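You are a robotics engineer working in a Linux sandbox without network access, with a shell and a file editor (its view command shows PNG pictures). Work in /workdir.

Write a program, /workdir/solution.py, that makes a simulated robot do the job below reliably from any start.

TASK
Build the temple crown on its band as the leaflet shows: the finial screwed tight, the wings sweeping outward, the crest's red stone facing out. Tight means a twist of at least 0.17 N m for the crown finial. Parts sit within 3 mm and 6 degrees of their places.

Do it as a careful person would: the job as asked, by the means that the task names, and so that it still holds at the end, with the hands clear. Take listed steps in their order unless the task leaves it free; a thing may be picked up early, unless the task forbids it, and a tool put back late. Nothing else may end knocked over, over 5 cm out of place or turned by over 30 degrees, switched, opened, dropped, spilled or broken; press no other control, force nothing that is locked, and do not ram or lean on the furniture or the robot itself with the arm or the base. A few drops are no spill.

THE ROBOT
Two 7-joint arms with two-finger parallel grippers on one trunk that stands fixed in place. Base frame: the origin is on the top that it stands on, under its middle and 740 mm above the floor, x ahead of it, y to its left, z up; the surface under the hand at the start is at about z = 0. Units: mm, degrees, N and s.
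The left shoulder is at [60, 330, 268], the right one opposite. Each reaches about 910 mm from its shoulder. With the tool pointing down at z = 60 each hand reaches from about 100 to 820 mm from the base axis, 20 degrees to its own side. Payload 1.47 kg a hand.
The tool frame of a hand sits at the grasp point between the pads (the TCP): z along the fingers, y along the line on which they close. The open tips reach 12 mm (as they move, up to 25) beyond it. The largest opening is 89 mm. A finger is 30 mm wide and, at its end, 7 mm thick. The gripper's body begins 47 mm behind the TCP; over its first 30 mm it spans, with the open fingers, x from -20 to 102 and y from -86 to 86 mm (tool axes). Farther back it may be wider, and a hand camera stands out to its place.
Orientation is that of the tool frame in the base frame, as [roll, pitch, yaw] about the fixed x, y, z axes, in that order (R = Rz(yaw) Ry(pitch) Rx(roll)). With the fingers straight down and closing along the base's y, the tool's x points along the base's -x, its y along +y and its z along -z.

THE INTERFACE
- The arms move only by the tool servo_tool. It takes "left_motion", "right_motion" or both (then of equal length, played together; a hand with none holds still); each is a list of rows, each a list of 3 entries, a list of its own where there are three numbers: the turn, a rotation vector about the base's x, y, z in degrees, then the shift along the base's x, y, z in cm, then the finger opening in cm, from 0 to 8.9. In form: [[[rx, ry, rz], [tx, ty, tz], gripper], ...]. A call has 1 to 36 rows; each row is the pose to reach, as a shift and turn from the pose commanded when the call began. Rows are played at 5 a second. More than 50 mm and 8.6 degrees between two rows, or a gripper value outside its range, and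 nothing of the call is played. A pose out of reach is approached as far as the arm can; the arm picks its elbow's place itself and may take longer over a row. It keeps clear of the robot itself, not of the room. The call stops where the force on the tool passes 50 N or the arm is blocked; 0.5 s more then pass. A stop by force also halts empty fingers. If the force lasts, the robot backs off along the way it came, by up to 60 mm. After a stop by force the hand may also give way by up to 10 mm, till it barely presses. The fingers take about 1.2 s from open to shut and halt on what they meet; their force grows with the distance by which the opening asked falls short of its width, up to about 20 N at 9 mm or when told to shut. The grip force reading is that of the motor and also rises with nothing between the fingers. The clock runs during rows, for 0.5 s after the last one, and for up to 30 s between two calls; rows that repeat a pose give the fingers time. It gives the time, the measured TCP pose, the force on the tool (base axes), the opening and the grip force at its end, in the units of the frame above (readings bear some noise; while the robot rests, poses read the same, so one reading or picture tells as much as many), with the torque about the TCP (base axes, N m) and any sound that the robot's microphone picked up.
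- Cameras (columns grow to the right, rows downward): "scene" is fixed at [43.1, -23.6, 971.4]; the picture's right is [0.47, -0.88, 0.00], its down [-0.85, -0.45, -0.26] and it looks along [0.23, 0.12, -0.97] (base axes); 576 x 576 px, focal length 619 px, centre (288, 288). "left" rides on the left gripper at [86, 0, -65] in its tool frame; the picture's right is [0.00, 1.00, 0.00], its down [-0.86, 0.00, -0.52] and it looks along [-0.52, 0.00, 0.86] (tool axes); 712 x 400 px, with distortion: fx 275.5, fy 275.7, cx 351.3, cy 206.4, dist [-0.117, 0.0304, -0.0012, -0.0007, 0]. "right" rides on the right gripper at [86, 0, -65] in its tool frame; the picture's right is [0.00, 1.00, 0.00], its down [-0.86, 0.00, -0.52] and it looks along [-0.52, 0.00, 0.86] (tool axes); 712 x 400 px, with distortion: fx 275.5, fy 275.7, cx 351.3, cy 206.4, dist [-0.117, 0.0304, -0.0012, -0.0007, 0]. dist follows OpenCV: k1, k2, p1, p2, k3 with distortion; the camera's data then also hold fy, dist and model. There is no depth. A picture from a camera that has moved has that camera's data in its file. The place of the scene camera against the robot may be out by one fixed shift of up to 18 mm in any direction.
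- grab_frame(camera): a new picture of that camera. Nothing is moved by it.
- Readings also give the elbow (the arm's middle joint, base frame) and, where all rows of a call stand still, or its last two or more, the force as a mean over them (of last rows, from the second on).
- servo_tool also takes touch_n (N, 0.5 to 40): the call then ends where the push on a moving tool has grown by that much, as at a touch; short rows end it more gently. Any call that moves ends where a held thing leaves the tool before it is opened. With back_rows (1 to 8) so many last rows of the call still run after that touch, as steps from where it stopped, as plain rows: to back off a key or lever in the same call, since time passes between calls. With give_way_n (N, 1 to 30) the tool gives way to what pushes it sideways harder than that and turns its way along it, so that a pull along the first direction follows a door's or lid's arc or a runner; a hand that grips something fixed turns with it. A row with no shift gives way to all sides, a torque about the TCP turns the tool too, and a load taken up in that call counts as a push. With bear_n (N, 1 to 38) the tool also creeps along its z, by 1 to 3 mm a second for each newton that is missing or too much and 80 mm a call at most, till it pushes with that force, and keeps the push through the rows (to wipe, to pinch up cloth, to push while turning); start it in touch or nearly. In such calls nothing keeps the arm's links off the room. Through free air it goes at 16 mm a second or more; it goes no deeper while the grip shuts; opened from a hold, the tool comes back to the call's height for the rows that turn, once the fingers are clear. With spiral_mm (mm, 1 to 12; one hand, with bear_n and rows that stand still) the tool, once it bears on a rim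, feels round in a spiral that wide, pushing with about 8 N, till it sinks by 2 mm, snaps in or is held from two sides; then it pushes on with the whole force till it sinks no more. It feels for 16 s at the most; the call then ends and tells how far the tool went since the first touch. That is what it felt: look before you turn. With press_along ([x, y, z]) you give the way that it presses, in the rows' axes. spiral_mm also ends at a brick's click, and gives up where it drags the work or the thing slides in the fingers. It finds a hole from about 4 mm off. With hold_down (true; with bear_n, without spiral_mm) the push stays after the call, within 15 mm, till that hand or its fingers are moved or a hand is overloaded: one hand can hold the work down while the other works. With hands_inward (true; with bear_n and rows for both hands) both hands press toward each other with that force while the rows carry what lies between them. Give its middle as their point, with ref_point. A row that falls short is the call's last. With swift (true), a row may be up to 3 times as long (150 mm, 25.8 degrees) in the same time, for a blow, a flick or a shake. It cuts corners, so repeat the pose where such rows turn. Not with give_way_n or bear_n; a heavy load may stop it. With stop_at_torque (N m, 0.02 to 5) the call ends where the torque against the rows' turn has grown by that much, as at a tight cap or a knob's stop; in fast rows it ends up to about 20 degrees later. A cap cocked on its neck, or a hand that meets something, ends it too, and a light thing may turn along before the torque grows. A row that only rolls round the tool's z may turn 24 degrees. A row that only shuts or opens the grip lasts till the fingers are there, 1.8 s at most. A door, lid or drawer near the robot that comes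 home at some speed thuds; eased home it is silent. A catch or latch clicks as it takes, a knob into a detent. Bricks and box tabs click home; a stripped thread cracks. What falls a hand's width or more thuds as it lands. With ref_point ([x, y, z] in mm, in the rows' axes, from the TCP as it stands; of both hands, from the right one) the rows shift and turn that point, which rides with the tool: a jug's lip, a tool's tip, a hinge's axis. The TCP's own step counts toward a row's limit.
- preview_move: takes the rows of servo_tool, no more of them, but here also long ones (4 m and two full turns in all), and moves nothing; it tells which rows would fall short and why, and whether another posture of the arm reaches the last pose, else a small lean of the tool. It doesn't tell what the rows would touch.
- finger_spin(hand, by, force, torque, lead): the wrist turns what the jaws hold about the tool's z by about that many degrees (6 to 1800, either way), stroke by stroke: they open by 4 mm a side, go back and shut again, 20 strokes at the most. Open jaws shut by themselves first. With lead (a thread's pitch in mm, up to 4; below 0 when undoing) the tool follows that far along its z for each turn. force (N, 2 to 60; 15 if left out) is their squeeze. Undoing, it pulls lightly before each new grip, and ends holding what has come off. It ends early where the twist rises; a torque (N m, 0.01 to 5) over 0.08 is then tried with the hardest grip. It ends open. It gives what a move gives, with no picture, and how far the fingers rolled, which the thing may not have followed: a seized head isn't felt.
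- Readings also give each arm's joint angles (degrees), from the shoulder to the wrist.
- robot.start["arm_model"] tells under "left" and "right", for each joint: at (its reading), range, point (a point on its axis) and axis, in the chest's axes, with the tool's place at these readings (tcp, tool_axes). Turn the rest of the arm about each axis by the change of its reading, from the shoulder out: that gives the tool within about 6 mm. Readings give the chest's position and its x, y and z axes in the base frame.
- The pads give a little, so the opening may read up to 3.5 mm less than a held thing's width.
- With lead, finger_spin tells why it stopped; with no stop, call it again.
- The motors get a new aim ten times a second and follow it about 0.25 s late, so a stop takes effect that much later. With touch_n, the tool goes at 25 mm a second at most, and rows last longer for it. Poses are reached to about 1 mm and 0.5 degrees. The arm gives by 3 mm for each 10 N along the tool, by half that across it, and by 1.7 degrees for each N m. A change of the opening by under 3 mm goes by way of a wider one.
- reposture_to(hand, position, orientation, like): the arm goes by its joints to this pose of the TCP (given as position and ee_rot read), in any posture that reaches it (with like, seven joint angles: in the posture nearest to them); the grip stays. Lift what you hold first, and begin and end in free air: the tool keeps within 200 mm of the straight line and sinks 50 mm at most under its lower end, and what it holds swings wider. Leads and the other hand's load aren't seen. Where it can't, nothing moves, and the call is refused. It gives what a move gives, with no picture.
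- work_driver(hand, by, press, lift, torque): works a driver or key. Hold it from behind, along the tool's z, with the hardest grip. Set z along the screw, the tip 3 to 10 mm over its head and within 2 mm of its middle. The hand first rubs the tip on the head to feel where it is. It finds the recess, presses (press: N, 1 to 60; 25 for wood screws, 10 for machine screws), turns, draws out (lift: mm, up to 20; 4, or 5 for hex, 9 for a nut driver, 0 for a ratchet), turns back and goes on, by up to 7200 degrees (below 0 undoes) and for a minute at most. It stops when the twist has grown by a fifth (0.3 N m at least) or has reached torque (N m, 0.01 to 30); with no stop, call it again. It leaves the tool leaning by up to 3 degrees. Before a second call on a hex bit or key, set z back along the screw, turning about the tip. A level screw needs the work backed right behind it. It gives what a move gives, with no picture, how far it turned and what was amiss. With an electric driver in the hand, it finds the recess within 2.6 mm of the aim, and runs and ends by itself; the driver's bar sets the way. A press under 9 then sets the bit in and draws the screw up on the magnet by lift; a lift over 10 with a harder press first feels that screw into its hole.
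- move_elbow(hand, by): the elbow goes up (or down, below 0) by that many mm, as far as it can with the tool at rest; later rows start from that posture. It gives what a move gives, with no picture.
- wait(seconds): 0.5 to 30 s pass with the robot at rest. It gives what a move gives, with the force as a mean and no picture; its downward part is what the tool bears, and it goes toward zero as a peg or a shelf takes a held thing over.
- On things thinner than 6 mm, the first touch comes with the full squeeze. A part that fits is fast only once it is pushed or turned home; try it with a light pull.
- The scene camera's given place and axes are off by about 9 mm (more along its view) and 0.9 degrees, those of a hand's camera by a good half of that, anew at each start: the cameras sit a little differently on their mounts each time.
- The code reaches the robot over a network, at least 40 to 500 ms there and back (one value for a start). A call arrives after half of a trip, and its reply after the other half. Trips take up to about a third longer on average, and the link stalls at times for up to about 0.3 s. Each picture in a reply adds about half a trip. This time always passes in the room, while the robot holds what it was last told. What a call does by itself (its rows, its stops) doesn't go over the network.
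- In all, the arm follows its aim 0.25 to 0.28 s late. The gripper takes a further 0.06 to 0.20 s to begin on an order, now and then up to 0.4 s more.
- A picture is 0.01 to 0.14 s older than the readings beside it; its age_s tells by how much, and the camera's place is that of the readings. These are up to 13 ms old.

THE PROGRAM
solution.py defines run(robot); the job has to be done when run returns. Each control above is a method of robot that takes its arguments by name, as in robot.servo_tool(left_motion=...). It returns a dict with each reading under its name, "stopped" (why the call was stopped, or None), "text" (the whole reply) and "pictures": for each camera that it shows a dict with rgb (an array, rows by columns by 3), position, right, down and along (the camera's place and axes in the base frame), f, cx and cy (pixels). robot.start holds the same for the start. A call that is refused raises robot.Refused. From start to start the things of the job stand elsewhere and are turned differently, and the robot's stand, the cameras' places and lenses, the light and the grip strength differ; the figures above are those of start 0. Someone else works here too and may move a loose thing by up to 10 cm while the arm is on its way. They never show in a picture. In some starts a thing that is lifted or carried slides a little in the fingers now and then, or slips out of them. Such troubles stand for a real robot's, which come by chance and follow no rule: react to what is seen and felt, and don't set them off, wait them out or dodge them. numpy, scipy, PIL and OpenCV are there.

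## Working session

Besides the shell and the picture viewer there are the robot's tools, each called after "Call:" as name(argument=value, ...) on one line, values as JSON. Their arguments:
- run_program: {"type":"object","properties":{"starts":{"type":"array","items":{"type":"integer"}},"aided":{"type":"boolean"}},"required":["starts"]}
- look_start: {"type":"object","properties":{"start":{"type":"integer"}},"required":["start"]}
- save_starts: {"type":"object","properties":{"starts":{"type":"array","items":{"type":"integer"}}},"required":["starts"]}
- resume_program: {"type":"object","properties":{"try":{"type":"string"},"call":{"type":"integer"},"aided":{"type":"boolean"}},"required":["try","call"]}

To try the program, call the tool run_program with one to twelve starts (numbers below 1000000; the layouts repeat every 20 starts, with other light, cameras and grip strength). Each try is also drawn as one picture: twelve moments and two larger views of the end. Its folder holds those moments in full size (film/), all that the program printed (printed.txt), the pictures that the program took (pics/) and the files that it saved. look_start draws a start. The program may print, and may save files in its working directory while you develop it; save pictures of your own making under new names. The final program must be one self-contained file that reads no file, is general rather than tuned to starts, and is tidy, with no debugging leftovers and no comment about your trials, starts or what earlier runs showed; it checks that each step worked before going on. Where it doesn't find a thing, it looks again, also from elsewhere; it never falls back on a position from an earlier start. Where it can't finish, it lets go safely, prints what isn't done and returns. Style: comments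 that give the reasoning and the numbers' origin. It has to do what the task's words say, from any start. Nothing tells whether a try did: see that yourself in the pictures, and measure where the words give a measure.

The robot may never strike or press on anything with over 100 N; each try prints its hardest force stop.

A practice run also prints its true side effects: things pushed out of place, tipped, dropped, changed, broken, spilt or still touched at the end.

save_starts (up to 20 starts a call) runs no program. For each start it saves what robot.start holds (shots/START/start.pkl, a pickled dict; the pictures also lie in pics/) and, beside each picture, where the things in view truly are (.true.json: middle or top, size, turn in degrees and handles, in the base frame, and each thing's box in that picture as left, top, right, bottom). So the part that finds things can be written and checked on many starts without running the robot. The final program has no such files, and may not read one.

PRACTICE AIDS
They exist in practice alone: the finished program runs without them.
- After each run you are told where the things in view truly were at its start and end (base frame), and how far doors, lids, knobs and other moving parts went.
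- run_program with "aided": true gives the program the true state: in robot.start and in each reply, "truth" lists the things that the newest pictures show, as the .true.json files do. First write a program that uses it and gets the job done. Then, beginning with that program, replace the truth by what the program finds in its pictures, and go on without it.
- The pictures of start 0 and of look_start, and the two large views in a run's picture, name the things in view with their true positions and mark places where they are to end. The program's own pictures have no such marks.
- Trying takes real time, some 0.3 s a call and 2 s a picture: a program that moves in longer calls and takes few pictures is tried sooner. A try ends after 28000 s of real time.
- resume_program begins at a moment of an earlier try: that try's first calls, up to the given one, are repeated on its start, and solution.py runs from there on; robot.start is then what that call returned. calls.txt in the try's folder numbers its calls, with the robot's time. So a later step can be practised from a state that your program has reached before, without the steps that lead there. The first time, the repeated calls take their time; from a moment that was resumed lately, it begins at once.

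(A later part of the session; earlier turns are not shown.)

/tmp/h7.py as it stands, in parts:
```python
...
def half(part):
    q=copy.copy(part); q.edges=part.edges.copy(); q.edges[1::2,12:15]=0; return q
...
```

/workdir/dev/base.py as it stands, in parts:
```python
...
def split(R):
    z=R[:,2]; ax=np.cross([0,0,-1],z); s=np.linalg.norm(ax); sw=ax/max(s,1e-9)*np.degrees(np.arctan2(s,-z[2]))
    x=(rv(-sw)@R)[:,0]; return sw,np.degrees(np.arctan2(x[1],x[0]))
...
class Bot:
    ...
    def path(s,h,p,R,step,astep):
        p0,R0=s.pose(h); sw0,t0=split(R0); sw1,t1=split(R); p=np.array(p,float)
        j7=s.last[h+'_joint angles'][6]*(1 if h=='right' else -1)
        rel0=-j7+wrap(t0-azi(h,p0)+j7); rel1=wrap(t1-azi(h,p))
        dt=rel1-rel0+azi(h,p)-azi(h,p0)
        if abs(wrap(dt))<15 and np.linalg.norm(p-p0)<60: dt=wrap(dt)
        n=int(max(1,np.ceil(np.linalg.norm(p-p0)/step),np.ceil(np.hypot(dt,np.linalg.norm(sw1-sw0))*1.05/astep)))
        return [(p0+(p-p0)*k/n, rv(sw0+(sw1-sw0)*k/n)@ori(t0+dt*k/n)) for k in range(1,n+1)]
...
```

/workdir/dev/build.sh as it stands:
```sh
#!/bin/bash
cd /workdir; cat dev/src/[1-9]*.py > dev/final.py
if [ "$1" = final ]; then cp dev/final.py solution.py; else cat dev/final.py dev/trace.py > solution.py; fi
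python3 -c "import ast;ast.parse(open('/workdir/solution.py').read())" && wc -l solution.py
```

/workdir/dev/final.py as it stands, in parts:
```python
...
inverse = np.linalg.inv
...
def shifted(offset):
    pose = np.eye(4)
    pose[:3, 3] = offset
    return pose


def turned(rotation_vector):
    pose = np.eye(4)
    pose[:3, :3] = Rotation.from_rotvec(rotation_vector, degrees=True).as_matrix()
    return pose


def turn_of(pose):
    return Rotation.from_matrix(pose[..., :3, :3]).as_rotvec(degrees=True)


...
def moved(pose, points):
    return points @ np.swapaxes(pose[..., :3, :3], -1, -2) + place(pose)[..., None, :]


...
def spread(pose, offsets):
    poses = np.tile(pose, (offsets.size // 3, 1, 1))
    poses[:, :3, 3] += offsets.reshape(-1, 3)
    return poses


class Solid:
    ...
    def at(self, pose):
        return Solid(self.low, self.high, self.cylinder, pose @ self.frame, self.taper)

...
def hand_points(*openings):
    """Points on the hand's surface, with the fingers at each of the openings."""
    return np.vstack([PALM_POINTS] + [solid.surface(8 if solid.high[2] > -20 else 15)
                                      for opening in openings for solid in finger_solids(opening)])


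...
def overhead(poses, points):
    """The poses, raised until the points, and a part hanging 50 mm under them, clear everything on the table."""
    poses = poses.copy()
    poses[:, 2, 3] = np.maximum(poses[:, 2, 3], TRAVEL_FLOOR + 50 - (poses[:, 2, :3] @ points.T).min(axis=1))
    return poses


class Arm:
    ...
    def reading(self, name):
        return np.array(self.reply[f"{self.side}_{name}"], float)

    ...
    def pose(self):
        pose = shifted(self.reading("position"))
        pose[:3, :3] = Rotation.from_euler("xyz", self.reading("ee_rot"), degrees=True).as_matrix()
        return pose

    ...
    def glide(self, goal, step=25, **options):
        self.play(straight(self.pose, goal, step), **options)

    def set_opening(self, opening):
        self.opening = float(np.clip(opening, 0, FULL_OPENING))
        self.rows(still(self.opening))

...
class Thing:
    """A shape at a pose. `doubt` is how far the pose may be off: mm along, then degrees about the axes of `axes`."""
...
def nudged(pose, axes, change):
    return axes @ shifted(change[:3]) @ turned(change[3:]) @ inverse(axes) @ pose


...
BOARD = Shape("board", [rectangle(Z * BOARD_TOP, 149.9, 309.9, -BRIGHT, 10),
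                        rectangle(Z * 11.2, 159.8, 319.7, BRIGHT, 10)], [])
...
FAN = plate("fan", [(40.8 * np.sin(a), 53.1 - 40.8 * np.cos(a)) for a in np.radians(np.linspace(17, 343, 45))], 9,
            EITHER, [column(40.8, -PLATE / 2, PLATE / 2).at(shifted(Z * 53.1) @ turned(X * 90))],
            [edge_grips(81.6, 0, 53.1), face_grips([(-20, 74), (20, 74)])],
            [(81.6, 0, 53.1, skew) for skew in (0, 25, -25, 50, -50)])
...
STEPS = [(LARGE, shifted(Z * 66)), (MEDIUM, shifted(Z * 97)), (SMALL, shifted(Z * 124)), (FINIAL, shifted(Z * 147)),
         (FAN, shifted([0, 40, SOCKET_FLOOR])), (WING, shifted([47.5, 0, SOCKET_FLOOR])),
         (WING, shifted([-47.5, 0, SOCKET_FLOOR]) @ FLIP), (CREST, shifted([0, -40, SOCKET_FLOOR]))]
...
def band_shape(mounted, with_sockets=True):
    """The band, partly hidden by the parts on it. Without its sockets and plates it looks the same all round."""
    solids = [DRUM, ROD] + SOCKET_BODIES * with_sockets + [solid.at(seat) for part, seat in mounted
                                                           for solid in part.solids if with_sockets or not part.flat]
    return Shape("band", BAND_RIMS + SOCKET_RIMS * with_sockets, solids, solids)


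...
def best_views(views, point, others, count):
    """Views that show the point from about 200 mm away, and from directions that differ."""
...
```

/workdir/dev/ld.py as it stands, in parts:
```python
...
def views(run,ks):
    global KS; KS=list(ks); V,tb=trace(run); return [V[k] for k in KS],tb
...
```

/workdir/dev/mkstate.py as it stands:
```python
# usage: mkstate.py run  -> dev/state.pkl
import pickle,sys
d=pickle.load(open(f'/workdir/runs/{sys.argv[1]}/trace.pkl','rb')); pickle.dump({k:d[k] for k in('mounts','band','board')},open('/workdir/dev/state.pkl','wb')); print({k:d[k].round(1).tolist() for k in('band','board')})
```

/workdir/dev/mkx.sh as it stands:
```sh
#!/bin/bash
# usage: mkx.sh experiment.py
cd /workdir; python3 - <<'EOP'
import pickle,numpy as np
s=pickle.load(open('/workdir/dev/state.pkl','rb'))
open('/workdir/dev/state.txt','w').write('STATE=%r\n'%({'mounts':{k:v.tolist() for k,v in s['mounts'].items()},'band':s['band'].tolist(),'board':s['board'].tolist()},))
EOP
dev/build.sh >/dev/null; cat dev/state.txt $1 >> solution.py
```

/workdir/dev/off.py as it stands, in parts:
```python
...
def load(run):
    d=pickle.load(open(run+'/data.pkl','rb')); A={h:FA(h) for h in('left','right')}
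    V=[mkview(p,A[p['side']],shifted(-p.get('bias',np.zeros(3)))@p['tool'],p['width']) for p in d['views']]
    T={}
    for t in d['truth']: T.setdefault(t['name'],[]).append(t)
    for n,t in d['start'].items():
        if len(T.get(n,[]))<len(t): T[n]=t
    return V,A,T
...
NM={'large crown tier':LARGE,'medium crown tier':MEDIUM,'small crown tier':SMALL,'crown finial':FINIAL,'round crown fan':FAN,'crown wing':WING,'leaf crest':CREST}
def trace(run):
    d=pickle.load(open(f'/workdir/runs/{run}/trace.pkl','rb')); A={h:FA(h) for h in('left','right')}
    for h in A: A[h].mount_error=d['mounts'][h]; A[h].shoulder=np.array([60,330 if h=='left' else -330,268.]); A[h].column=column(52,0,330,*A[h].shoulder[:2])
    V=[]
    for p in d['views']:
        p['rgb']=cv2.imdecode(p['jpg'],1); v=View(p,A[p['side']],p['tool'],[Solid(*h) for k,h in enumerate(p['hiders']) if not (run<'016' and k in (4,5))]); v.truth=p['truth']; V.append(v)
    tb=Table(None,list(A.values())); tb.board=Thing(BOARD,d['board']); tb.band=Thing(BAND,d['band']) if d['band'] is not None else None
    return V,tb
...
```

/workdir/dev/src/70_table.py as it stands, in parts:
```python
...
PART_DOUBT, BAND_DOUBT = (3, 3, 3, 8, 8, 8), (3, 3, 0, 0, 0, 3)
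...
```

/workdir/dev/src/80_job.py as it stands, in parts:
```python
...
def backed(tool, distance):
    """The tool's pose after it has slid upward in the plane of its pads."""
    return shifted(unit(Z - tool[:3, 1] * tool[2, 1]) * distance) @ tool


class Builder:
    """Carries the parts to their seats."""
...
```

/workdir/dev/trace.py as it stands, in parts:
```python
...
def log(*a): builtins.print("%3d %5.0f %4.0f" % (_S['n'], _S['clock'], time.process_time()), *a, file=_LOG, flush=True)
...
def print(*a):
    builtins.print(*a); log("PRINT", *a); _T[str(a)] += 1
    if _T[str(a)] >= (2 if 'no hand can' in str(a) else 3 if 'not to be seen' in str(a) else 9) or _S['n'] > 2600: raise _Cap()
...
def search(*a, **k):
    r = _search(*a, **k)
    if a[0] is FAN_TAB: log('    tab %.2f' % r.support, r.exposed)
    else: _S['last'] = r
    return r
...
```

```bash
cd /workdir; python3 dev/mkstate.py 032_start25; cat > dev/x7.py <<'EOF'

def _fan(robot, tag):
    rep = robot.grab_frame(camera='scene'); T = _S['truth']
    f, b = T['round crown fan'][0], T['bedded crown band'][0]
    d = turned(-Z * b['yaw'])[:3, :3] @ (np.array(f['centre']) - b['centre'])
    log(tag, 'fan rel band', d.round(2).tolist(), {k: v for k, v in f.items() if k not in ('name', 'box', 'boxes')})
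def _exp(robot):
    b = Builder(robot); arm = b.arms[1]; arm.opening = 0
    log(arm.pose, arm.reading('wrist_torque'), arm.reading('contact_force'))
    _fan(robot, 'start')
    arm.set_opening(89); _fan(robot, 'opened')
    robot.wait(seconds=2); _fan(robot, 'waited')
    for k in range(4):
        arm.glide(backed(arm.pose, 8), 10, touch_n=8); _fan(robot, 'backed')
_run = _exp
EOF
dev/mkx.sh dev/x7.py
```

```text
{'band': [[1.0, -0.2, -0.0, 246.2], [0.2, 1.0, 0.0, -82.9], [0.0, -0.0, 1.0, -0.0], [0.0, 0.0, 0.0, 1.0]], 'board': [[1.0, -0.0, -0.0, 319.9], [0.0, 1.0, 0.0, -50.0], [0.0, -0.0, 1.0, -0.0], [0.0, 0.0, 0.0, 1.0]]}
```

Call:
resume_program(try="032_start25", call=470, aided=true)

```text
start 25: the program ran to its end; ended at 931 s after 13 calls; force stops 0; side effects: none; picture: runs/033_start25/film.png
truly, at the start (base frame, mm): bedded crown band middle [246.0, -83.0, 85.0], turned 14.0 degrees; large crown tier middle [371.0, 109.0, 28.0], turned 168.0 degrees; medium crown tier middle [147.0, 90.0, 21.0], turned -22.0 degrees; small crown tier middle [363.0, 215.0, 24.0], turned -86.0 degrees; round crown fan middle [355.0, -250.0, 60.0], turned -90.0 degrees; leaf crest middle [195.0, -250.0, 48.0], turned -90.0 degrees; crown wing middle [275.0, -205.0, 46.0], turned -90.0 degrees; crown wing middle [275.0, -305.0, 46.0], turned -90.0 degrees; crown finial middle [191.0, 157.0, 33.0], turned -82.0 degrees; red work board middle [320.0, -50.0, 13.0], turned -90.0 degrees; crown leaflet middle [598.0, -15.0, 133.0], turned -90.0 degrees
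truly, at the end (base frame, mm): bedded crown band middle [246.0, -83.0, 85.0], turned 14.0 degrees; large crown tier middle [246.0, -84.0, 81.0], turned 141.0 degrees; medium crown tier middle [246.0, -84.0, 110.0], turned -53.0 degrees; small crown tier middle [246.0, -83.0, 135.0], turned -90.0 degrees; round crown fan middle [236.0, -44.0, 94.0], turned 14.0 degrees; leaf crest middle [195.0, -250.0, 48.0], turned -90.0 degrees; crown wing middle [275.0, -205.0, 46.0], turned -90.0 degrees; crown wing middle [275.0, -305.0, 46.0], turned -90.0 degrees; crown finial middle [246.0, -83.0, 168.0], turned -142.0 degrees; red work board middle [320.0, -50.0, 13.0], turned -90.0 degrees; wooden cloth tray middle [355.0, 595.0, 10.0], turned 0.0 degrees; crown leaflet middle [598.0, -15.0, 133.0], turned -90.0 degrees; blue work t-shirt middle [299.0, 391.0, 50.0]
```

```bash
cd /workdir; cat runs/033_start25/log.txt | cut -c1-400
```

```text
  0   920    2 [[ -0.2   1.    0.1 236.5]
 [  0.9   0.2  -0.3 -43. ]
 [ -0.4  -0.   -0.9 105.6]
 [  0.    0.    0.    1. ]] [0. 0. 0.] [ 0.6 -0.4  0.6]
  1   920    2 start fan rel band [0.7, 40.02, 9.0] {'centre': [237.0, -44.0, 94.0], 'size': [82.0, 4.0, 94.0], 'yaw': 14.0, 'tilt': 1, 'foot_top_z': [47.0, 141.0]}
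  3   921    2 opened fan rel band [-0.27, 40.26, 9.0] {'centre': [236.0, -44.0, 94.0], 'size': [82.0, 4.0, 94.0], 'yaw': 14.0, 'tilt': 0, 'foot_top_z': [47.0, 141.0]}
  5   924    2 waited fan rel band [-0.27, 40.26, 9.0] {'centre': [236.0, -44.0, 94.0], 'size': [82.0, 4.0, 94.0], 'yaw': 14.0, 'tilt': 0, 'foot_top_z': [47.0, 141.0]}
  7   926    2 backed fan rel band [-0.27, 40.26, 9.0] {'centre': [236.0, -44.0, 94.0], 'size': [82.0, 4.0, 94.0], 'yaw': 14.0, 'tilt': 0, 'foot_top_z': [47.0, 141.0]}
  9   928    2 backed fan rel band [-0.27, 40.26, 9.0] {'centre': [236.0, -44.0, 94.0], 'size': [82.0, 4.0, 94.0], 'yaw': 14.0, 'tilt': 0, 'foot_top_z': [47.0, 141.0]}
 11   929    2 backed fan rel band [-0.27, 40.26, 9.0] {'centre': [236.0, -44.0, 94.0], 'size': [82.0, 4.0, 94.0], 'yaw': 14.0, 'tilt': 0, 'foot_top_z': [47.0, 141.0]}
 13   931    2 backed fan rel band [-0.27, 40.26, 9.0] {'centre': [236.0, -44.0, 94.0], 'size': [82.0, 4.0, 94.0], 'yaw': 14.0, 'tilt': 0, 'foot_top_z': [47.0, 141.0]}
 13   931    2 END
```

```bash
cd /workdir; cat > dev/q1.py <<'EOF'
import pickle,sys,glob,numpy as np,os
for run in sorted(glob.glob('runs/0[23]*')):
    if not os.path.exists(run+'/trace.pkl'): continue
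    if int(run[5:8])<int(sys.argv[1]): continue
    d=pickle.load(open(run+'/trace.pkl','rb')); out=[];last=None
    for v in d['views']:
        T=v['truth']
        if 'round crown fan' not in T or 'bedded crown band' not in T: continue
        f,b=T['round crown fan'][0],T['bedded crown band'][0]
        a=np.radians(b['yaw']); c=np.array(f['centre'])-b['centre']; rel=np.array([c[0]*np.cos(a)+c[1]*np.sin(a),-c[0]*np.sin(a)+c[1]*np.cos(a),c[2]])
        if abs(rel[2]-9)<3 and np.hypot(rel[0],rel[1]-40)<8:
            s=(tuple(rel.round(0)),f.get('tilt',0))
            if s!=last: out.append('n%d %s t%s'%(v['n'],rel.round(1).tolist()[:2],s[1]))
            last=s
    print(run,out)
EOF
python3 dev/q1.py 22
```

```text
runs/022_start0 []
runs/022_start1 ['n739 [0.1, 40.6] t0']
runs/022_start5 ['n476 [-0.3, 40.3] t0']
runs/022_start7 ['n530 [0.0, 40.0] t0']
runs/023_start0 []
runs/023_start11 []
runs/023_start16 []
runs/023_start7 ['n584 [0.0, 40.0] t0']
runs/024_start0 []
runs/024_start11 ['n482 [-0.4, 40.3] t0']
runs/028_start0 ['n669 [-0.0, 40.8] t0']
runs/028_start11 ['n783 [0.0, 42.4] t4', 'n1340 [1.0, 42.7] t5', 'n1413 [0.7, 43.7] t5', 'n1432 [0.5, 40.5] t0']
runs/028_start14 ['n548 [-0.2, 39.5] t0']
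runs/028_start15 ['n476 [0.4, 40.0] t0']
runs/029_start1 ['n508 [-0.1, 39.6] t0', 'n547 [-0.5, 37.7] t4', 'n565 [-0.6, 36.7] t4', 'n606 [-0.6, 36.7] t5']
runs/029_start16 ['n456 [-0.1, 40.6] t0']
runs/029_start4 ['n452 [0.2, 40.0] t0']
runs/029_start5 ['n477 [-0.3, 40.3] t0']
runs/030_start16 []
runs/031_start16 []
runs/032_start22 ['n531 [-1.2, 39.9] t0', 'n710 [-0.7, 40.8] t0']
runs/032_start23 ['n497 [-0.2, 37.1] t5']
runs/032_start25 ['n477 [-0.0, 37.1] t5']
runs/032_start28 ['n512 [0.8, 40.5] t0']
runs/032_start33 []
runs/032_start37 ['n435 [0.4, 40.2] t0']
runs/033_start25 []
```

View /workdir/runs/032_start25/film.png

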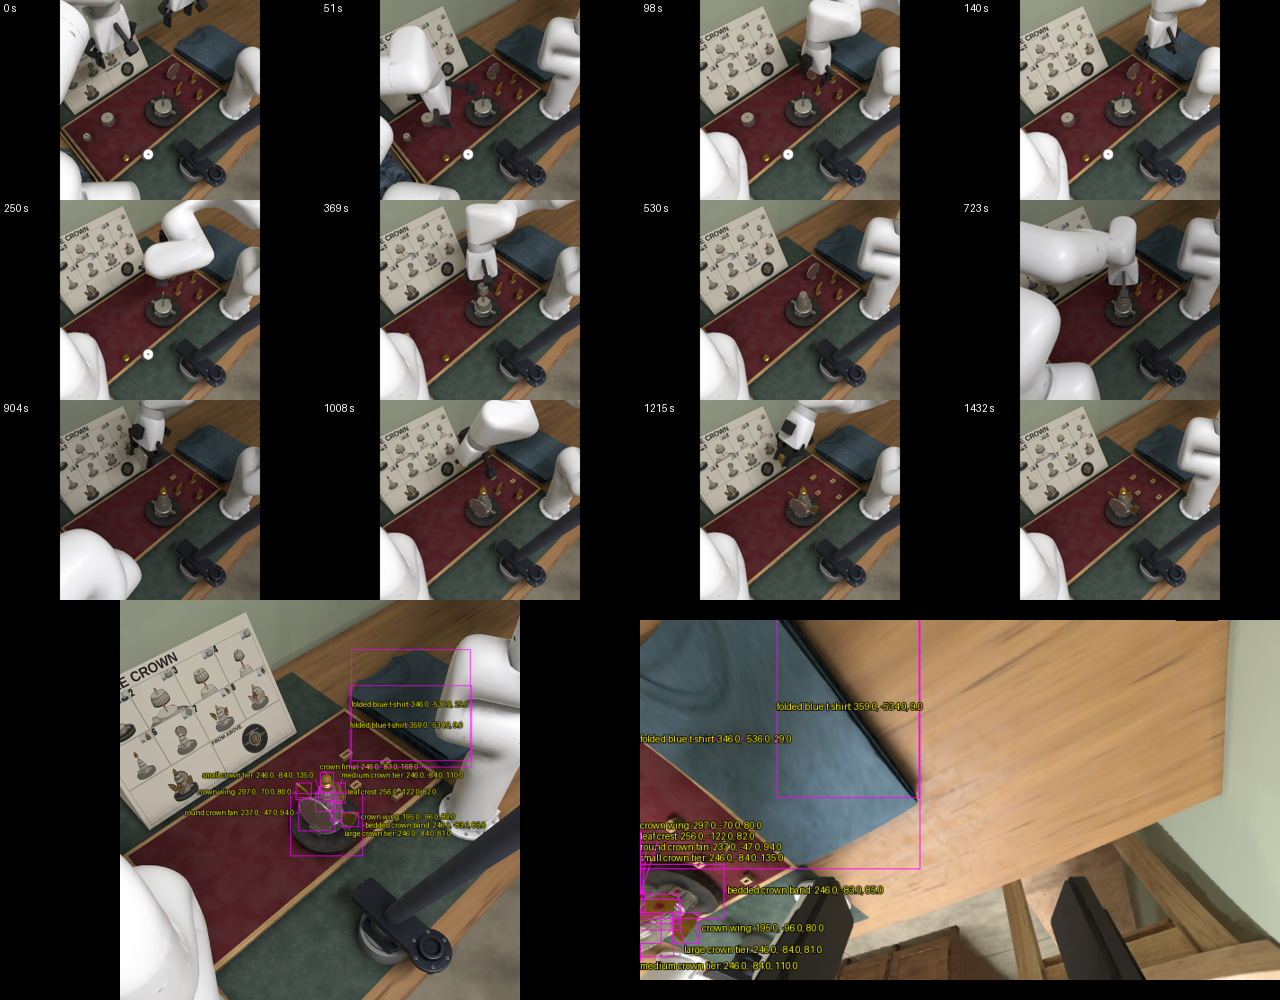

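```bash
cd /workdir; ls runs/032_start25 runs/032_start25/film; sed -n 470,490p runs/032_start25/calls.txt
```

```text
runs/032_start25:
calls.txt
film
film.png
log.txt
pics
printed.txt
solution.py
trace.pkl

runs/032_start25/film:
00_0s.png
01_51s.png
02_98s.png
03_140s.png
04_250s.png
05_369s.png
06_530s.png
07_723s.png
08_904s.png
09_1008s.png
10_1215s.png
11_1432s.png
470 924.5 s servo_tool
471 925.9 s servo_tool
472 927.9 s servo_tool
473 929.5 s servo_tool
474 933.0 s reposture_to
475 934.0 s servo_tool
476 935.2 s servo_tool
477 935.5 s grab_frame
478 936.8 s servo_tool
479 939.6 s reposture_to
480 940.6 s servo_tool
481 941.8 s servo_tool
482 942.1 s grab_frame
483 943.5 s servo_tool
484 946.3 s reposture_to
485 947.3 s servo_tool
486 948.5 s servo_tool
487 948.8 s grab_frame
488 950.9 s servo_tool
489 953.3 s reposture_to
490 956.3 s reposture_to
```

```bash
cd /workdir; cat > dev/xf.py <<'EOF'

def _fan(robot, tag):
    rep = robot.grab_frame(camera='scene'); T = _S['truth']
    f, b = T['round crown fan'][0], T['bedded crown band'][0]
    d = turned(-Z * b['yaw'])[:3, :3] @ (np.array(f['centre']) - b['centre'])
    log(tag, 'fan rel band', d.round(1).tolist(), 'tilt', f.get('tilt', 0), 'yaw', f['yaw'] - b['yaw'], f['foot_top_z'])
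def _setup(robot):
    b = Builder(robot); tb = b.table
    for a in b.arms: a.mount_error = np.array(STATE['mounts'][a.side])
    tb.board = Thing(BOARD, np.array(STATE['board'])); tb.mounted = STEPS[:4]
    tb.band = Thing(band_shape(tb.mounted), np.array(STATE['band']), BAND_DOUBT)
    return b, tb
EOF
cat dev/xf.py > dev/x7.py; cat >> dev/x7.py <<'EOF'
def _exp(robot):
    b, tb = _setup(robot); arm = b.arms[1]; arm.opening = 0
    arm.set_opening(89)
    arm.glide(backed(arm.pose, 30), 10, touch_n=8); _fan(robot, 'backed')
    up = overhead(np.array([arm.pose]), hand_points(arm.width))[0]
    arm.glide(up, 45); _fan(robot, 'up')
    for k in range(6):
        robot.wait(seconds=10); _fan(robot, 'waited')
_run = _exp
EOF
dev/mkx.sh dev/x7.py
```

```text
(no output)
```

Call:
resume_program(try="032_start25", call=470, aided=true)

```text
start 25: the program ran to its end; ended at 993 s after 17 calls; force stops 0; side effects: none; picture: runs/034_start25/film.png
truly, at the start (base frame, mm): bedded crown band middle [246.0, -83.0, 85.0], turned 14.0 degrees; large crown tier middle [371.0, 109.0, 28.0], turned 168.0 degrees; medium crown tier middle [147.0, 90.0, 21.0], turned -22.0 degrees; small crown tier middle [363.0, 215.0, 24.0], turned -86.0 degrees; round crown fan middle [355.0, -250.0, 60.0], turned -90.0 degrees; leaf crest middle [195.0, -250.0, 48.0], turned -90.0 degrees; crown wing middle [275.0, -205.0, 46.0], turned -90.0 degrees; crown wing middle [275.0, -305.0, 46.0], turned -90.0 degrees; crown finial middle [191.0, 157.0, 33.0], turned -82.0 degrees; red work board middle [320.0, -50.0, 13.0], turned -90.0 degrees; crown leaflet middle [598.0, -15.0, 133.0], turned -90.0 degrees
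truly, at the end (base frame, mm): bedded crown band middle [246.0, -83.0, 85.0], turned 14.0 degrees; large crown tier middle [246.0, -84.0, 81.0], turned 141.0 degrees; medium crown tier middle [246.0, -84.0, 110.0], turned -53.0 degrees; small crown tier middle [246.0, -83.0, 135.0], turned -90.0 degrees; round crown fan middle [236.0, -44.0, 94.0], turned 14.0 degrees; leaf crest middle [195.0, -250.0, 48.0], turned -90.0 degrees; crown wing middle [275.0, -205.0, 46.0], turned -90.0 degrees; crown wing middle [275.0, -305.0, 46.0], turned -90.0 degrees; crown finial middle [246.0, -83.0, 168.0], turned -142.0 degrees; red work board middle [320.0, -50.0, 13.0], turned -90.0 degrees; purple coin case middle [275.0, 940.0, 8.0], turned -95.0 degrees; wooden cloth tray middle [355.0, 595.0, 10.0], turned 0.0 degrees; crown leaflet middle [598.0, -15.0, 133.0], turned -90.0 degrees
```

```bash
cd /workdir; cat runs/034_start25/log.txt | cut -c1-400
```

```text
  3   923    1 backed fan rel band [-0.3, 40.3, 9.0] tilt 0 yaw 0.0 [47.0, 141.0]
  5   925    1 up fan rel band [-0.3, 40.3, 9.0] tilt 0 yaw 0.0 [47.0, 141.0]
  7   936    1 waited fan rel band [-0.3, 40.3, 9.0] tilt 0 yaw 0.0 [47.0, 141.0]
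  9   947    1 waited fan rel band [-0.3, 40.3, 9.0] tilt 0 yaw 0.0 [47.0, 141.0]
 11   958    1 waited fan rel band [-0.3, 40.3, 9.0] tilt 0 yaw 0.0 [47.0, 141.0]
 13   970    1 waited fan rel band [-0.3, 40.3, 9.0] tilt 0 yaw 0.0 [47.0, 141.0]
 15   981    1 waited fan rel band [-0.3, 40.3, 9.0] tilt 0 yaw 0.0 [47.0, 141.0]
 17   992    1 waited fan rel band [-0.3, 40.3, 9.0] tilt 0 yaw 0.0 [47.0, 141.0]
 17   992    1 END
```

```bash
cd /workdir; V='xxxx' W=250 dev/lg 029_start1 | awk '$1>=480 && $1<=610' | grep -v 'route 2'; sed -n 500,548p runs/029_start1/calls.txt | awk '{printf "%s:%s:%s ", $1,$2,substr($4,1,4)}'; echo; V='xxxx' W=250 dev/lg 028_start11 | awk '$1>=750 && $1<=800' | grep -v 'route 2'; V='xxxx' W=250 dev/lg 032_start23 | awk '$1>=470 && $1<=510' | grep -v 'route 2'
```

```text
491   934   91     tab 0.72 69
491   934   91   held views [63, 64, 65] w 81.7 kept sup 0.65 foot moved [0.3 0.7 0.2] turn [-0.7 -0.1  0.1] fan [330.2 -60.4 276.5] tilt 1 yaw -180 sup 0.67 | err [ 0.2 -0.4  0.5] true tilt 1 yaw -180.0
495   940   91   refit True [66] band [244.9 -36.9  85. ] tilt 0 yaw -80 sup 0.82 | err [-0.1  0.1  0. ] true tilt 0 yaw -80.0
501   948   91     servo_tool right {'touch_n': 7} [286.  -29.9 105.4] w 81.7 F [0.7, -0.6, -0.9] | stopped in row 3 (right hand): the force on the tool changed by as much as was asked; the commanded pose now lies on the row's line, as far along as t
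501   948   91   inserted off [-0.4  0.3  0.5] F [ 0.7 -0.6 -0.9] [ 46.   5.   0. 132.  15.  60.  27.]
518   969   92   refit True [67, 68, 69] band [244.9 -36.9  85. ] tilt 0 yaw -80 sup 0.82 | err [-0.1  0.1  0. ] true tilt 0 yaw -80.0
518   969   92     tab 0.24 69
518   969   92   at seat ('fan [283.8 -30.2  93.7] tilt 0 yaw -80 sup 0.79 | err [-0.2 -0.2 -0.3] true tilt 0 yaw -80.0', 'off', array([ 0. , -0.8, -0.2]))
522   976   95 PLAN wing right 19.2 w4 grip [15.4 -0.  51.1] z [-0.64, 0.0, -0.77] x [-0.77, 0.0, 0.64] tool [ 275.1 -314.6   64.8] heading 91 [ -25.  -15.   -2.  167.   42.   57. -151.]
526   985   95   hover wing [ 275.1 -304.8   45.6] tilt 0 yaw -89 sup 0.84 | err [ 0.1  0.2 -0.4] true tilt 0 yaw -90.0
540  1003   95   picked w 3.9 25.2 view 70
550  1021   96   held views [71] w 3.9 kept sup 0.66 foot moved [-0.6  0.  -0.2] turn [-0.  -0.7  0. ] wing [335.1 -61.7 264.9] tilt 1 yaw -25 sup 0.73 | err [ 0.1  0.3 -0.1] true tilt 1 yaw -25.0
554  1026   96   refit True [72] band [244.9 -36.9  85. ] tilt 0 yaw -80 sup 0.82 | err [-0.1  0.1  0. ] true tilt 0 yaw -80.0
557  1031   96     servo_tool right {'touch_n': 7} [256.2 -98.7  98. ] w 3.9 F [0.3, -0.2, 0.5] | stopped in row 3 (right hand): the force on the tool changed by as much as was asked; the commanded pose now lies on the row's line, as far along as the
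557  1031   96   inserted off [0.2 0.4 0.3] F [ 0.3 -0.2  0.5] [  50.  -25.  -19.  171.   63.   33. -122.]
575  1057   97   refit True [73, 74, 75] band [244.9 -36.9  85. ] tilt 0 yaw -80 sup 0.82 | err [-0.1  0.1  0. ] true tilt 0 yaw -80.0
575  1057   97   at seat ('wing [253.5 -89.1  78.7] tilt 0 yaw -80 sup 0.82 | err [-0.5 -0.1 -1.3] true tilt 0 yaw -80.0', 'off', array([-0. , -0.4, -0.3]))
579  1064   98 PLAN wing right 19.3 w4 grip [15.4  0.  51.1] z [-0.64, -0.0, -0.77] x [0.77, 0.0, -0.64] tool [ 275.  -214.9   64.8] heading -90 [  5. -22.  -5. 174.  60.  46.  40.]
583  1073   98   hover wing [ 275.2 -205.1   45.7] tilt 0 yaw -90 sup 0.68 | err [ 0.2 -0.1 -0.3] true tilt 0 yaw -90.0
598  1092   98   picked w 3.5 25.5 view 76
609  1112   99   held views [77] w 3.5 kept sup 0.65 foot moved [-0. -0.  0.] turn [ 0.   0.1 -0. ] wing [324.5 -59.5 265.5] tilt 0 yaw -180 sup 0.69 | err [-0.5 -0.5  0.5] true tilt 1 yaw -180.0
500:946.5:serv 501:947.9:serv 502:949.2:serv 503:951.1:serv 504:952.7:serv 505:954.8:repo 506:955.6:serv 507:956.7:serv 508:956.9:grab 509:958.0:serv 510:960.7:repo 511:961.6:serv 512:962.7:serv 513:962.9:grab 514:964.0:serv 515:966.8:repo 516:967.7:serv 517:968.8:serv 518:969.0:grab 519:970.7:serv 520:973.1:repo 521:976.1:repo 522:976.3:grab 523:982.0:repo 524:984.3:serv 525:985.4:serv 526:985.6:grab 527:987.4:serv 528:988.3:serv 529:989.2:serv 530:990.0:serv 531:993.0:serv 532:994.0:serv 533:994.9:serv 534:995.8:serv 535:996.7:serv 536:997.6:serv 537:998.6:serv 538:999.7:serv 539:1001.3:serv 540:1003.1:serv 541:1004.8:serv 542:1007.0:repo 543:1009.8:repo 544:1011.6:repo 545:1013.4:serv 546:1014.5:serv 547:1014.7:grab 548:1015.7:serv 
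753  1266  132   picked w 81.9 27.7 view 109
763  1283  133     tab 0.69 46
763  1283  133   held views [110, 111] w 81.9 kept sup 0.58 foot moved [-0.3  0.   0.1] turn [ 0.  -0.4  0.1] fan [330.7 -59.8 277.3] tilt 0 yaw 0 sup 0.59 | err [0.7 0.2 0.3] true tilt 4 yaw -180.0
767  1288  134   refit True [112] band [ 166.8 -111.8   85. ] tilt 0 yaw -105 sup 0.75 | err [-0.2  0.2 -0. ] true tilt 0 yaw -105.0
775  1296  134     servo_tool right {'touch_n': 4} [ 206.8 -123.   117.6] w 81.9 F [0.2, 0.3, 0.2] | stopped in row 4 (right hand): the force on the tool changed by as much as was asked; the commanded pose now lies on the row's line, as far along as 
776  1307  134     servo_tool right {'bear_n': 8, 'spiral_mm': 3, 'press_along': [0, 0, -1]} [ 209.2 -124.1  104.2] w 81.9 F [-0.2, -0.1, 1.0] | the right tool went since the first touch: [1.1, -3.3, -1.2] / stopped in row 2 (right hand): it sank and
776  1307  134   inserted off [ 3.   1.2 -0.5] F [-0.2 -0.1  1. ] [ 42. -24.  -2. 163.  22.  53.  41.]
794  1326  134   refit True [113, 114, 115] band [ 166.8 -111.8   85. ] tilt 0 yaw -105 sup 0.75 | err [-0.2  0.2 -0. ] true tilt 0 yaw -105.0
794  1326  135     tab 0.43 63
794  1326  135   at seat ('fan [ 207.5 -123.1   93.9] tilt 4 yaw -105 sup 0.82 | err [-0.5 -0.1 -0.1] true tilt 4 yaw -105.0', 'off', array([ 0. , -0.9,  0. ]))
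798  1334  138 PLAN wing right 14.5 w4 grip [ 6.  -0.  68.6] z [0.0, 0.0, -1.0] x [-1.0, 0.0, 0.0] tool [ 274.8 -205.7   81.8] heading 91 [ 30. -31.  -0. 172.   0.  38. -61.]
481   974   85     tab 0.72 69
481   974   85   held views [63, 64, 65] w 81.0 kept sup 0.73 foot moved [ 0.5 -0.3 -0.3] turn [ 0.1  0.4 -0.2] fan [329.9  60.6 276.5] tilt 0 yaw -180 sup 0.74 | err [-0.1 -0.4  0.5] true tilt 0 yaw 0.0
485   980   86   refit True [66] band [335.9  40.   85. ] tilt 0 yaw -63 sup 0.82 | err [-0.1 -0.   0. ] true tilt 0 yaw -63.0
490   988   86     servo_tool left {'touch_n': 7} [371.9  58.5 104.7] w 81.0 F [0.1, 0.2, 0.9] | head pan, tilt: [2.4, 63.1] / stopped in row 3 (left hand): the force on the tool changed by as much as was asked; the commanded pose now lies on the row
490   988   86   inserted off [-0.5 -0.1  0.4] F [0.1 0.2 0.9] [ 34.   7.  -1. 130.  22.  55.  45.]
507  1012   86   refit True [67, 68, 69] band [335.9  40.   85. ] tilt 0 yaw -63 sup 0.82 | err [-0.1 -0.   0. ] true tilt 0 yaw -63.0
507  1012   87     tab 0.21 68
507  1012   87   at seat ('fan [369.6  57.2  93.1] tilt 2 yaw -64 sup 0.55 | err [ 0.6  0.2 -0.9] true tilt 5 yaw -63.0', 'off', array([-0. , -0.4, -0.8]))
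```

```bash
cd /workdir; cp -r dev/src dev/src_v5; cat dev/ld.py; cat dev/sub.py; cat dev/c4.py | head -40; cat dev/drop.sh
```

```text
exec(open('/workdir/dev/off.py').read().replace("for p in d['views']:\n","for k,p in enumerate(d['views']):\n        if k not in KS: V.append(None); continue\n"))
def views(run,ks):
    global KS; KS=list(ks); V,tb=trace(run); return [V[k] for k in KS],tb
def tumble(tb,part,spot,near): return tb.best_fit(part,tb.rested(part,part.tumbled(),tb.around(np.array([*spot,25.]),24)),near,60)
def sub(f,a,b):
    import glob
    p=glob.glob('/workdir/dev/src/'+f+'*')[0] if not f.startswith('/') else f; s=open(p).read(); assert s.count(a)==1,(f,s.count(a),a); open(p,'w').write(s.replace(a,b))
exec(open('/workdir/dev/ld.py').read())
import re
PN={p.name:(n,p) for n,p in NM.items()}; cases=[]
for f in sorted(glob.glob('/workdir/runs/02[89]_*/log.txt')+glob.glob('/workdir/runs/03*/log.txt')):
    for l in open(f):
        m=re.search(r'tumbled (\[[\d, ]*\]) ([a-z ]+) \[([^\]]*)\].*sup ([\d.]+) \| err \[([^\]]*)\]',l)
        if m: cases.append((f.split('/')[-2],eval(m[1]),m[2],np.array(m[3].split(),float),float(m[4]),np.linalg.norm(np.array(m[5].split(),float))))
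sel=[c for c in cases if c[5]<25 or c[4]>0.33]; print(len(cases),len(sel))
seen=set(); sel2=[]
for c in sel:
    key=(c[0],c[2],tuple((c[3]/30).round()),c[4]>.5)
    if key not in seen: seen.add(key); sel2.append(c)
for run,ks,name,pos,sup,err in [c for c in sel2 if c[5]>25 or 0.3<c[4]<0.62][int(sys.argv[1])::2]:
    V,tb=views(run,ks); n,part=PN[name]; T=V[-1].truth; b=place(tb.band.pose)
    k=0
    for p,seat in STEPS:
        if any(np.linalg.norm(np.array(q['centre'])-moved(tb.band.pose@seat,p.middle)[0])<6 for q in T[PN[p.name][0]]): k+=1
        else: break
    tb.mounted=STEPS[:k]; tb.band.shape=band_shape(tb.mounted)
    tb.holders=[(WING,shifted(place(tb.board.pose)+[x,y,14])@turned(Z*-90)) for x,y in ((35,-200),(-125,-200),(-45,-155),(-45,-255))]
    t0=time.time(); t=tumble(tb,part,pos[:2],V); q=min(T[n],key=lambda q:np.linalg.norm(q['centre']-t.middle))
    print(run,ks[0],name,'old %.2f %.0f new %.2f %.1f'%(sup,err,t.support,np.linalg.norm(q['centre']-t.middle)),'tilt %.0f/%s'%(angle_between(t.pose[:3,2],Z),q.get('tilt',0)),t.middle.round(),'normal %.0f'%angle_between(t.pose[:3,1],Z),'pen %.1f'%clearance(t.edge_points()[None],tb.floors())[0],t.exposed,flush=True)
#!/bin/bash
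# usage: drop.sh "{'finial':1}" seed
cd /workdir; dev/build.sh >/dev/null; sed "s/@DROPS@/$1/; s/@SEED@/${2:-0}/" dev/hook.py >> solution.py; python3 -c "import ast;ast.parse(open('/workdir/solution.py').read())" && echo built
```

```bash
cd /workdir; cat dev/off.py; cat > dev/l1.py <<'EOF'
exec(open('/workdir/dev/ld.py').read())
import re
def find(tb, views, number, leans):
    part, seat = STEPS[number]
    others = [s for s in band_shape([m for k,m in enumerate(tb.mounted) if k!=number]).solids if s.half[0] > 3]
    others=[s.at(tb.band.pose) for s in others]
    seat = tb.band.pose @ seat
    pivot = seat @ shifted(Z*6.5)
    guesses = [spread(nudged(seat, pivot, np.r_[0,0,0,X*lean]), np.outer(np.arange(0, 12, 1.5), Z)) for lean in leans]
    near = best_views(views, moved(seat, part.middle)[0] + Z * 20, [], 6)
    t = search(part, [(poses, near) for poses in guesses], (1, 1, 3, 3, 3, 3), others, tries=len(leans), axes=seat)
    return t, seat
for f in sorted(glob.glob('/workdir/runs/02[89]_*/log.txt')+glob.glob('/workdir/runs/032*/log.txt'))[int(sys.argv[1])::2]:
    run=f.split('/')[-2]; L=open(f).read().splitlines(); k=4
    for i,l in enumerate(L):
        m=re.search(r"at seat \('(fan|wing|crest)",l)
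        if not m: continue
        r=[x for x in L[i-3:i] if 'refit True' in x]
        if not r: continue
        ks=eval(re.search(r'(\[[\d, ]*\])',r[-1])[1])
        if len(ks)<2: continue
        V,tb=views(run,ks); T=V[-1].truth
        PN={p.name:n for n,p in NM.items()}
        tb.mounted=[(p,s) for p,s in STEPS if any(np.linalg.norm(np.array(q['centre'])-moved(tb.band.pose@s,p.middle)[0])<7 for q in T[PN[p.name]])]
        if len(tb.mounted)<5 or tb.mounted[4][0] is not FAN: continue
        t,seat=find(tb,V,4,(0,2.5,-2.5,5,-5)); q=T['round crown fan'][0]
        off=moved(inverse(seat),t.middle)[0]-FAN.middle; toff=moved(inverse(seat),np.array(q['centre']))[0]-FAN.middle
        print(run,m[1],len(ks),'sup %.2f'%t.support,'off',off.round(1),'turn',turn_of(inverse(seat)@t.pose).round(1),'true',toff.round(1),q.get('tilt',0),flush=True)
EOF
dev/build.sh; (python3 dev/l1.py 0 > /tmp/a0 2>&1 & python3 dev/l1.py 1 > /tmp/a1 2>&1; wait); cat /tmp/a0 /tmp/a1
```

```text
# offline helpers
import pickle,glob,time,sys
for f in sorted(glob.glob('/workdir/dev/src/[1-9]*.py')): exec(compile(open(f).read(),f,'exec'))
np.set_printoptions(precision=2,suppress=True,linewidth=200)
class FA:
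    def __init__(s,side): s.side=side; s.mount_error=np.eye(4)
def mkview(p,a,tool,w): return View(p,a,tool,[s.at(tool) for s in PALM[:2]+finger_solids(w)])
def load(run):
    d=pickle.load(open(run+'/data.pkl','rb')); A={h:FA(h) for h in('left','right')}
    V=[mkview(p,A[p['side']],shifted(-p.get('bias',np.zeros(3)))@p['tool'],p['width']) for p in d['views']]
    T={}
    for t in d['truth']: T.setdefault(t['name'],[]).append(t)
    for n,t in d['start'].items():
        if len(T.get(n,[]))<len(t): T[n]=t
    return V,A,T
def draw(v,things,box=None,sc=3,reach=2,others=(),size=None):
    im=cv2.resize(v.picture['rgb'],None,fx=sc,fy=sc,interpolation=cv2.INTER_CUBIC)
    for t in things:
        P,r,o,f=match_edges(t,v,reach,others)
        for u,oo,ff in zip(v.project(P),o,f):
            c=(0,255,0) if ff>.3 and abs(oo)<.7 else (255,255,0) if ff>.3 else (0,128,255)
            cv2.circle(im,tuple(((u+.5)*sc*16-8).astype(int)),14,c,-1,cv2.LINE_AA,4)
    if box is not None:
        c,half=box; u=v.project(np.array(c,float)); d=np.linalg.norm(c-place(v.camera)); h=int(half*275/d*sc)
        im=cv2.getRectSubPix(im,(2*h,2*h),tuple(((u+.5)*sc).astype(float)))
        im=cv2.resize(im,(size or 400,)*2,interpolation=cv2.INTER_AREA if 2*h>(size or 400) else cv2.INTER_CUBIC)
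    return im[::-1,::-1]
def save(n,ims,cols):
    ims=list(ims)
    while len(ims)%cols: ims.append(ims[0]*0)
    cv2.imwrite(f'/workdir/view/{n}.png',np.vstack([np.hstack(ims[i:i+cols]) for i in range(0,len(ims),cols)])[:,:,::-1])
RUNS=[r for r in sorted(glob.glob('/workdir/runs/01[01]_start*')) if not r.endswith('t5')]
def cal(a): return np.r_[place(a.mount_error),turn_of(a.mount_error)]

def calibrated(run):
    V,A,T=load(run); t=T['bedded crown band'][0]; b=T['red work board'][0]
    band=Thing(BAND,shifted([*t['centre'][:2],0])@turned(Z*t['yaw']),(3,3,0,0,0,3)); board=Thing(BOARD,shifted([*b['centre'][:2],0]),(3,3,0,0,0,1))
    fit([band,board],V,(12,8,5,3,2,1.5,1.5),list(A.values())); return V,A,T,band,board
def old(run,name,A):
    p=pickle.load(open(f'/workdir/runs/{run}/{name}.pkl','rb'))
    if 'tools' in p:
        Ts={}
        for h,(t,R) in p['tools'].items(): M=shifted(t); M[:3,:3]=R; Ts[h]=M
        h=min(Ts,key=lambda h:np.linalg.norm(place(Ts[h]@CAMERA_MOUNT)-p['position'])); v=mkview(p,A[h],Ts[h],p['widths'][h]); v.tools=Ts; return v
    C=shifted(p['position']); C[:3,:3]=Rotation.from_matrix(np.array([p['right'],p['down'],p['along']]).T).as_matrix()
    return lambda h: mkview(p,A[h],C@inverse(CAMERA_MOUNT),89)
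def rect(v,o,ex,ey,w,h,res):
    u,vv=np.meshgrid(np.arange(-w/2,w/2,1/res),np.arange(h/2,-h/2,-1/res))
    uv=v.project(np.array(o)+u[...,None]*np.array(ex)+vv[...,None]*np.array(ey)).astype('f4')
    return cv2.remap(v.picture['rgb'],uv[...,0],uv[...,1],cv2.INTER_CUBIC)
def gridim(im,w,h,res,step=10):
    im=im.copy()
    for u in np.arange(-(w//2//step)*step,w/2,step):
        for v in np.arange(-(h//2//step)*step,h/2,step):
            cv2.drawMarker(im,(int(round((u+w/2)*res)),int(round((h/2-v)*res))),(0,255,255) if u and v else (0,255,0),cv2.MARKER_CROSS,5)
    return im

def cal13():
    D={}; C=pickle.load(open('/workdir/dev/cal13.pkl','rb'))
    for r in C:
        V,A,T=load('/workdir/runs/'+r)
        for h in A: A[h].mount_error=C[r][h]
        D[r]=V,A,T
    return D
BAND=band_shape([]); ROUND_BAND=band_shape([],False)
NM={'large crown tier':LARGE,'medium crown tier':MEDIUM,'small crown tier':SMALL,'crown finial':FINIAL,'round crown fan':FAN,'crown wing':WING,'leaf crest':CREST}
def trace(run):
    d=pickle.load(open(f'/workdir/runs/{run}/trace.pkl','rb')); A={h:FA(h) for h in('left','right')}
    for h in A: A[h].mount_error=d['mounts'][h]; A[h].shoulder=np.array([60,330 if h=='left' else -330,268.]); A[h].column=column(52,0,330,*A[h].shoulder[:2])
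    V=[]
    for p in d['views']:
        p['rgb']=cv2.imdecode(p['jpg'],1); v=View(p,A[p['side']],p['tool'],[Solid(*h) for k,h in enumerate(p['hiders']) if not (run<'016' and k in (4,5))]); v.truth=p['truth']; V.append(v)
    tb=Table(None,list(A.values())); tb.board=Thing(BOARD,d['board']); tb.band=Thing(BAND,d['band']) if d['band'] is not None else None
    return V,tb
def tpose(t):
    p=NM[t['name']]; return shifted(t['centre'])@turned(Z*t['yaw'])@shifted(-p.middle)
1830 solution.py
028_start0 fan 3 sup 0.81 off [-0.2  0.4 -0.4] turn [-0.4 -0.2 -0.2] true [-0.1  0.8  0. ] 0
028_start0 wing 3 sup 0.81 off [-0.2  0.4 -0. ] turn [-0.1 -0.2 -0.5] true [-0.1  0.8  0. ] 0
028_start0 wing 3 sup 0.79 off [-0.3  0.4  0. ] turn [ 0.  -0.3 -0.5] true [-0.1  0.8  0. ] 0
028_start0 crest 3 sup 0.76 off [-0.2  0.6  0.5] turn [-0.1 -0.2 -0.4] true [-0.1  0.8  0. ] 0
028_start14 fan 3 sup 0.74 off [-0.2 -0.1 -0.3] turn [ 0.2 -0.2 -0.5] true [-0.4 -0.4  0. ] 0
028_start14 wing 3 sup 0.82 off [-0.4 -0.1 -0.4] turn [ 0.1 -0.4 -0.5] true [-0.4 -0.4  0. ] 0
028_start14 wing 3 sup 0.82 off [-0.2 -0.2 -0.5] turn [ 0.1 -0.2 -0.5] true [-0.4 -0.4  0. ] 0
028_start14 crest 3 sup 0.79 off [-0.2 -0.4 -0.4] turn [-0.1 -0.2 -0.7] true [-0.4 -0.4  0. ] 0
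029_start1 fan 3 sup 0.79 off [-0.  -0.5 -0.2] turn [-0.4 -0.1  0.1] true [-0.2 -0.3  0. ] 0
029_start1 wing 3 sup 0.77 off [ 0.  -3.1 -0.2] turn [ 4.1  0.  -0. ] true [-0.8 -3.2  0. ] 4
029_start1 wing 3 sup 0.81 off [-0.1 -3.1 -0.2] turn [ 4.2 -0.  -0.1] true [-0.8 -3.2  0. ] 5
029_start1 crest 3 sup 0.81 off [-0.  -3.2 -0.2] turn [ 4.2 -0.   0. ] true [-0.8 -3.2  0. ] 5
029_start4 fan 3 sup 0.85 off [ 0.   0.5 -0.4] turn [-0.2  0.   0.6] true [0.5 0.1 0.1] 0
029_start4 wing 3 sup 0.86 off [ 0.   0.3 -0.2] turn [-0.2  0.   0.6] true [0.5 0.1 0.1] 0
029_start4 wing 3 sup 0.85 off [-0.1  0.2 -0.3] turn [-0.2 -0.1  0.6] true [0.5 0.1 0.1] 0
029_start4 crest 3 sup 0.87 off [ 0.1  0.5 -0.7] turn [-0.1  0.1  0.6] true [0.5 0.1 0.1] 0
032_start22 fan 3 sup 0.74 off [ 0.   0.2 -0.4] turn [-0.1  0.  -0.2] true [-1.  -0.1  0. ] 0
032_start22 wing 3 sup 0.72 off [-0.3 -0.  -0.3] turn [-0.1 -0.3 -0.2] true [-1.  -0.1  0. ] 0
032_start22 wing 3 sup 0.75 off [-0.3  0.2 -0.3] turn [ 0.  -0.3 -0.1] true [-1.  -0.1  0. ] 0
032_start22 crest 3 sup 0.75 off [-0.2  0.2 -0. ] turn [ 0.1 -0.2 -0.3] true [-0.5  0.8  0. ] 0
032_start25 fan 3 sup 0.65 off [-0.2 -3.1  0.2] turn [ 4.5 -0.2 -0. ] true [-0.2 -2.9  0.1] 5
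032_start25 wing 3 sup 0.70 off [-0.  -3.2 -0.3] turn [ 4.6 -0.  -0. ] true [-0.2 -2.9  0.1] 5
032_start25 wing 3 sup 0.73 off [-0.1 -3.1 -0.1] turn [ 4.5 -0.1 -0.1] true [-0.2 -2.9  0.1] 5
032_start25 crest 3 sup 0.72 off [ 0.2 -3.1  0.3] turn [ 4.5  0.2 -0.1] true [-0.2 -2.9  0.1] 5
028_start11 fan 3 sup 0.82 off [0.2 2.1 0.2] turn [-3.8  0.2  0.1] true [0.  2.7 0.1] 4
028_start11 wing 3 sup 0.83 off [0.3 2.6 0.1] turn [-4.   0.3  0.1] true [0.  2.7 0.1] 4
028_start11 wing 3 sup 0.87 off [0.2 2.8 0.1] turn [-4.4  0.2  0. ] true [0.  2.7 0.1] 4
028_start15 fan 3 sup 0.80 off [-0.2  0.4  0.1] turn [-0.  -0.2 -0.6] true [0.1 0.4 0. ] 0
028_start15 wing 3 sup 0.81 off [-0.1  0.3 -0.1] turn [-0.  -0.1 -0.5] true [0.1 0.4 0. ] 0
028_start15 wing 2 sup 0.84 off [-0.2  0.3  0.4] turn [ 0.4 -0.2 -0.2] true [0.1 0.4 0. ] 0
028_start15 crest 3 sup 0.82 off [-0.1  0.3  0.3] turn [-0.  -0.1 -0.6] true [0.1 0.4 0. ] 0
029_start16 fan 3 sup 0.72 off [ 0.3  0.2 -0.3] turn [-0.3  0.4  0.5] true [0.3 0.6 0. ] 0
029_start16 wing 3 sup 0.74 off [ 0.4 -0.1 -0.2] turn [-0.4  0.4  0.3] true [0.3 0.6 0. ] 0
029_start16 wing 3 sup 0.74 off [ 0.2  0.1 -0.3] turn [-0.2  0.2  0.6] true [0.3 0.6 0. ] 0
029_start16 crest 3 sup 0.73 off [ 0.2  0.1 -0.2] turn [-0.4  0.2  0.4] true [0.3 0.6 0. ] 0
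029_start5 fan 3 sup 0.77 off [-0.8 -0.  -0.2] turn [-0.3 -0.8  0.2] true [-0.6  0.2  0.1] 0
029_start5 wing 3 sup 0.73 off [-0.5  0.   0.1] turn [-0.1 -0.5  0.1] true [-0.6  0.2  0.1] 0
029_start5 wing 3 sup 0.78 off [-0.7  0.1 -0.2] turn [-0.3 -0.7  0.4] true [-0.6  0.2  0.1] 0
032_start23 fan 3 sup 0.76 off [-0.1 -3.2  0.2] turn [ 4.5 -0.1 -0.2] true [-0.3 -2.8  0. ] 5
032_start23 wing 3 sup 0.73 off [ 0.1 -3.3 -0.2] turn [ 4.4  0.1 -0.3] true [-0.3 -2.8  0. ] 5
032_start23 wing 3 sup 0.72 off [-0.2 -3.5 -0.2] turn [ 4.4 -0.1 -0.3] true [-0.3 -2.8  0. ] 5
032_start23 crest 3 sup 0.73 off [-0.1 -3.3 -0.4] turn [ 4.8 -0.1 -0.4] true [-0.3 -2.8  0. ] 5
032_start28 fan 3 sup 0.80 off [ 0.2  0.3 -0.1] turn [-0.2  0.2 -0.7] true [0.8 0.3 0.1] 0
032_start28 wing 3 sup 0.84 off [ 0.1  0.2 -0.3] turn [-0.2  0.1 -0.7] true [0.8 0.3 0.1] 0
032_start28 wing 3 sup 0.81 off [ 0.1  0.1 -0.2] turn [-0.3  0.  -0.7] true [0.8 0.3 0.1] 0
032_start28 crest 3 sup 0.80 off [ 0.3  0.4 -0.6] turn [-0.1  0.3 -0.6] true [0.8 0.3 0.1] 0
032_start37 fan 3 sup 0.77 off [-0.3  0.3  0.2] turn [-0.6 -0.3 -0.1] true [-0.3  0.7  0. ] 0
032_start37 wing 3 sup 0.76 off [-0.5  0.3  0.1] turn [-0.5 -0.5  0. ] true [-0.3  0.7  0. ] 0
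032_start37 wing 3 sup 0.78 off [-0.4  0.2 -0. ] turn [-0.4 -0.4  0.1] true [-0.3  0.7  0. ] 0
032_start37 crest 3 sup 0.79 off [-0.5  0.4 -0.2] turn [-0.4 -0.5  0.1] true [-0.3  0.7  0. ] 0
```

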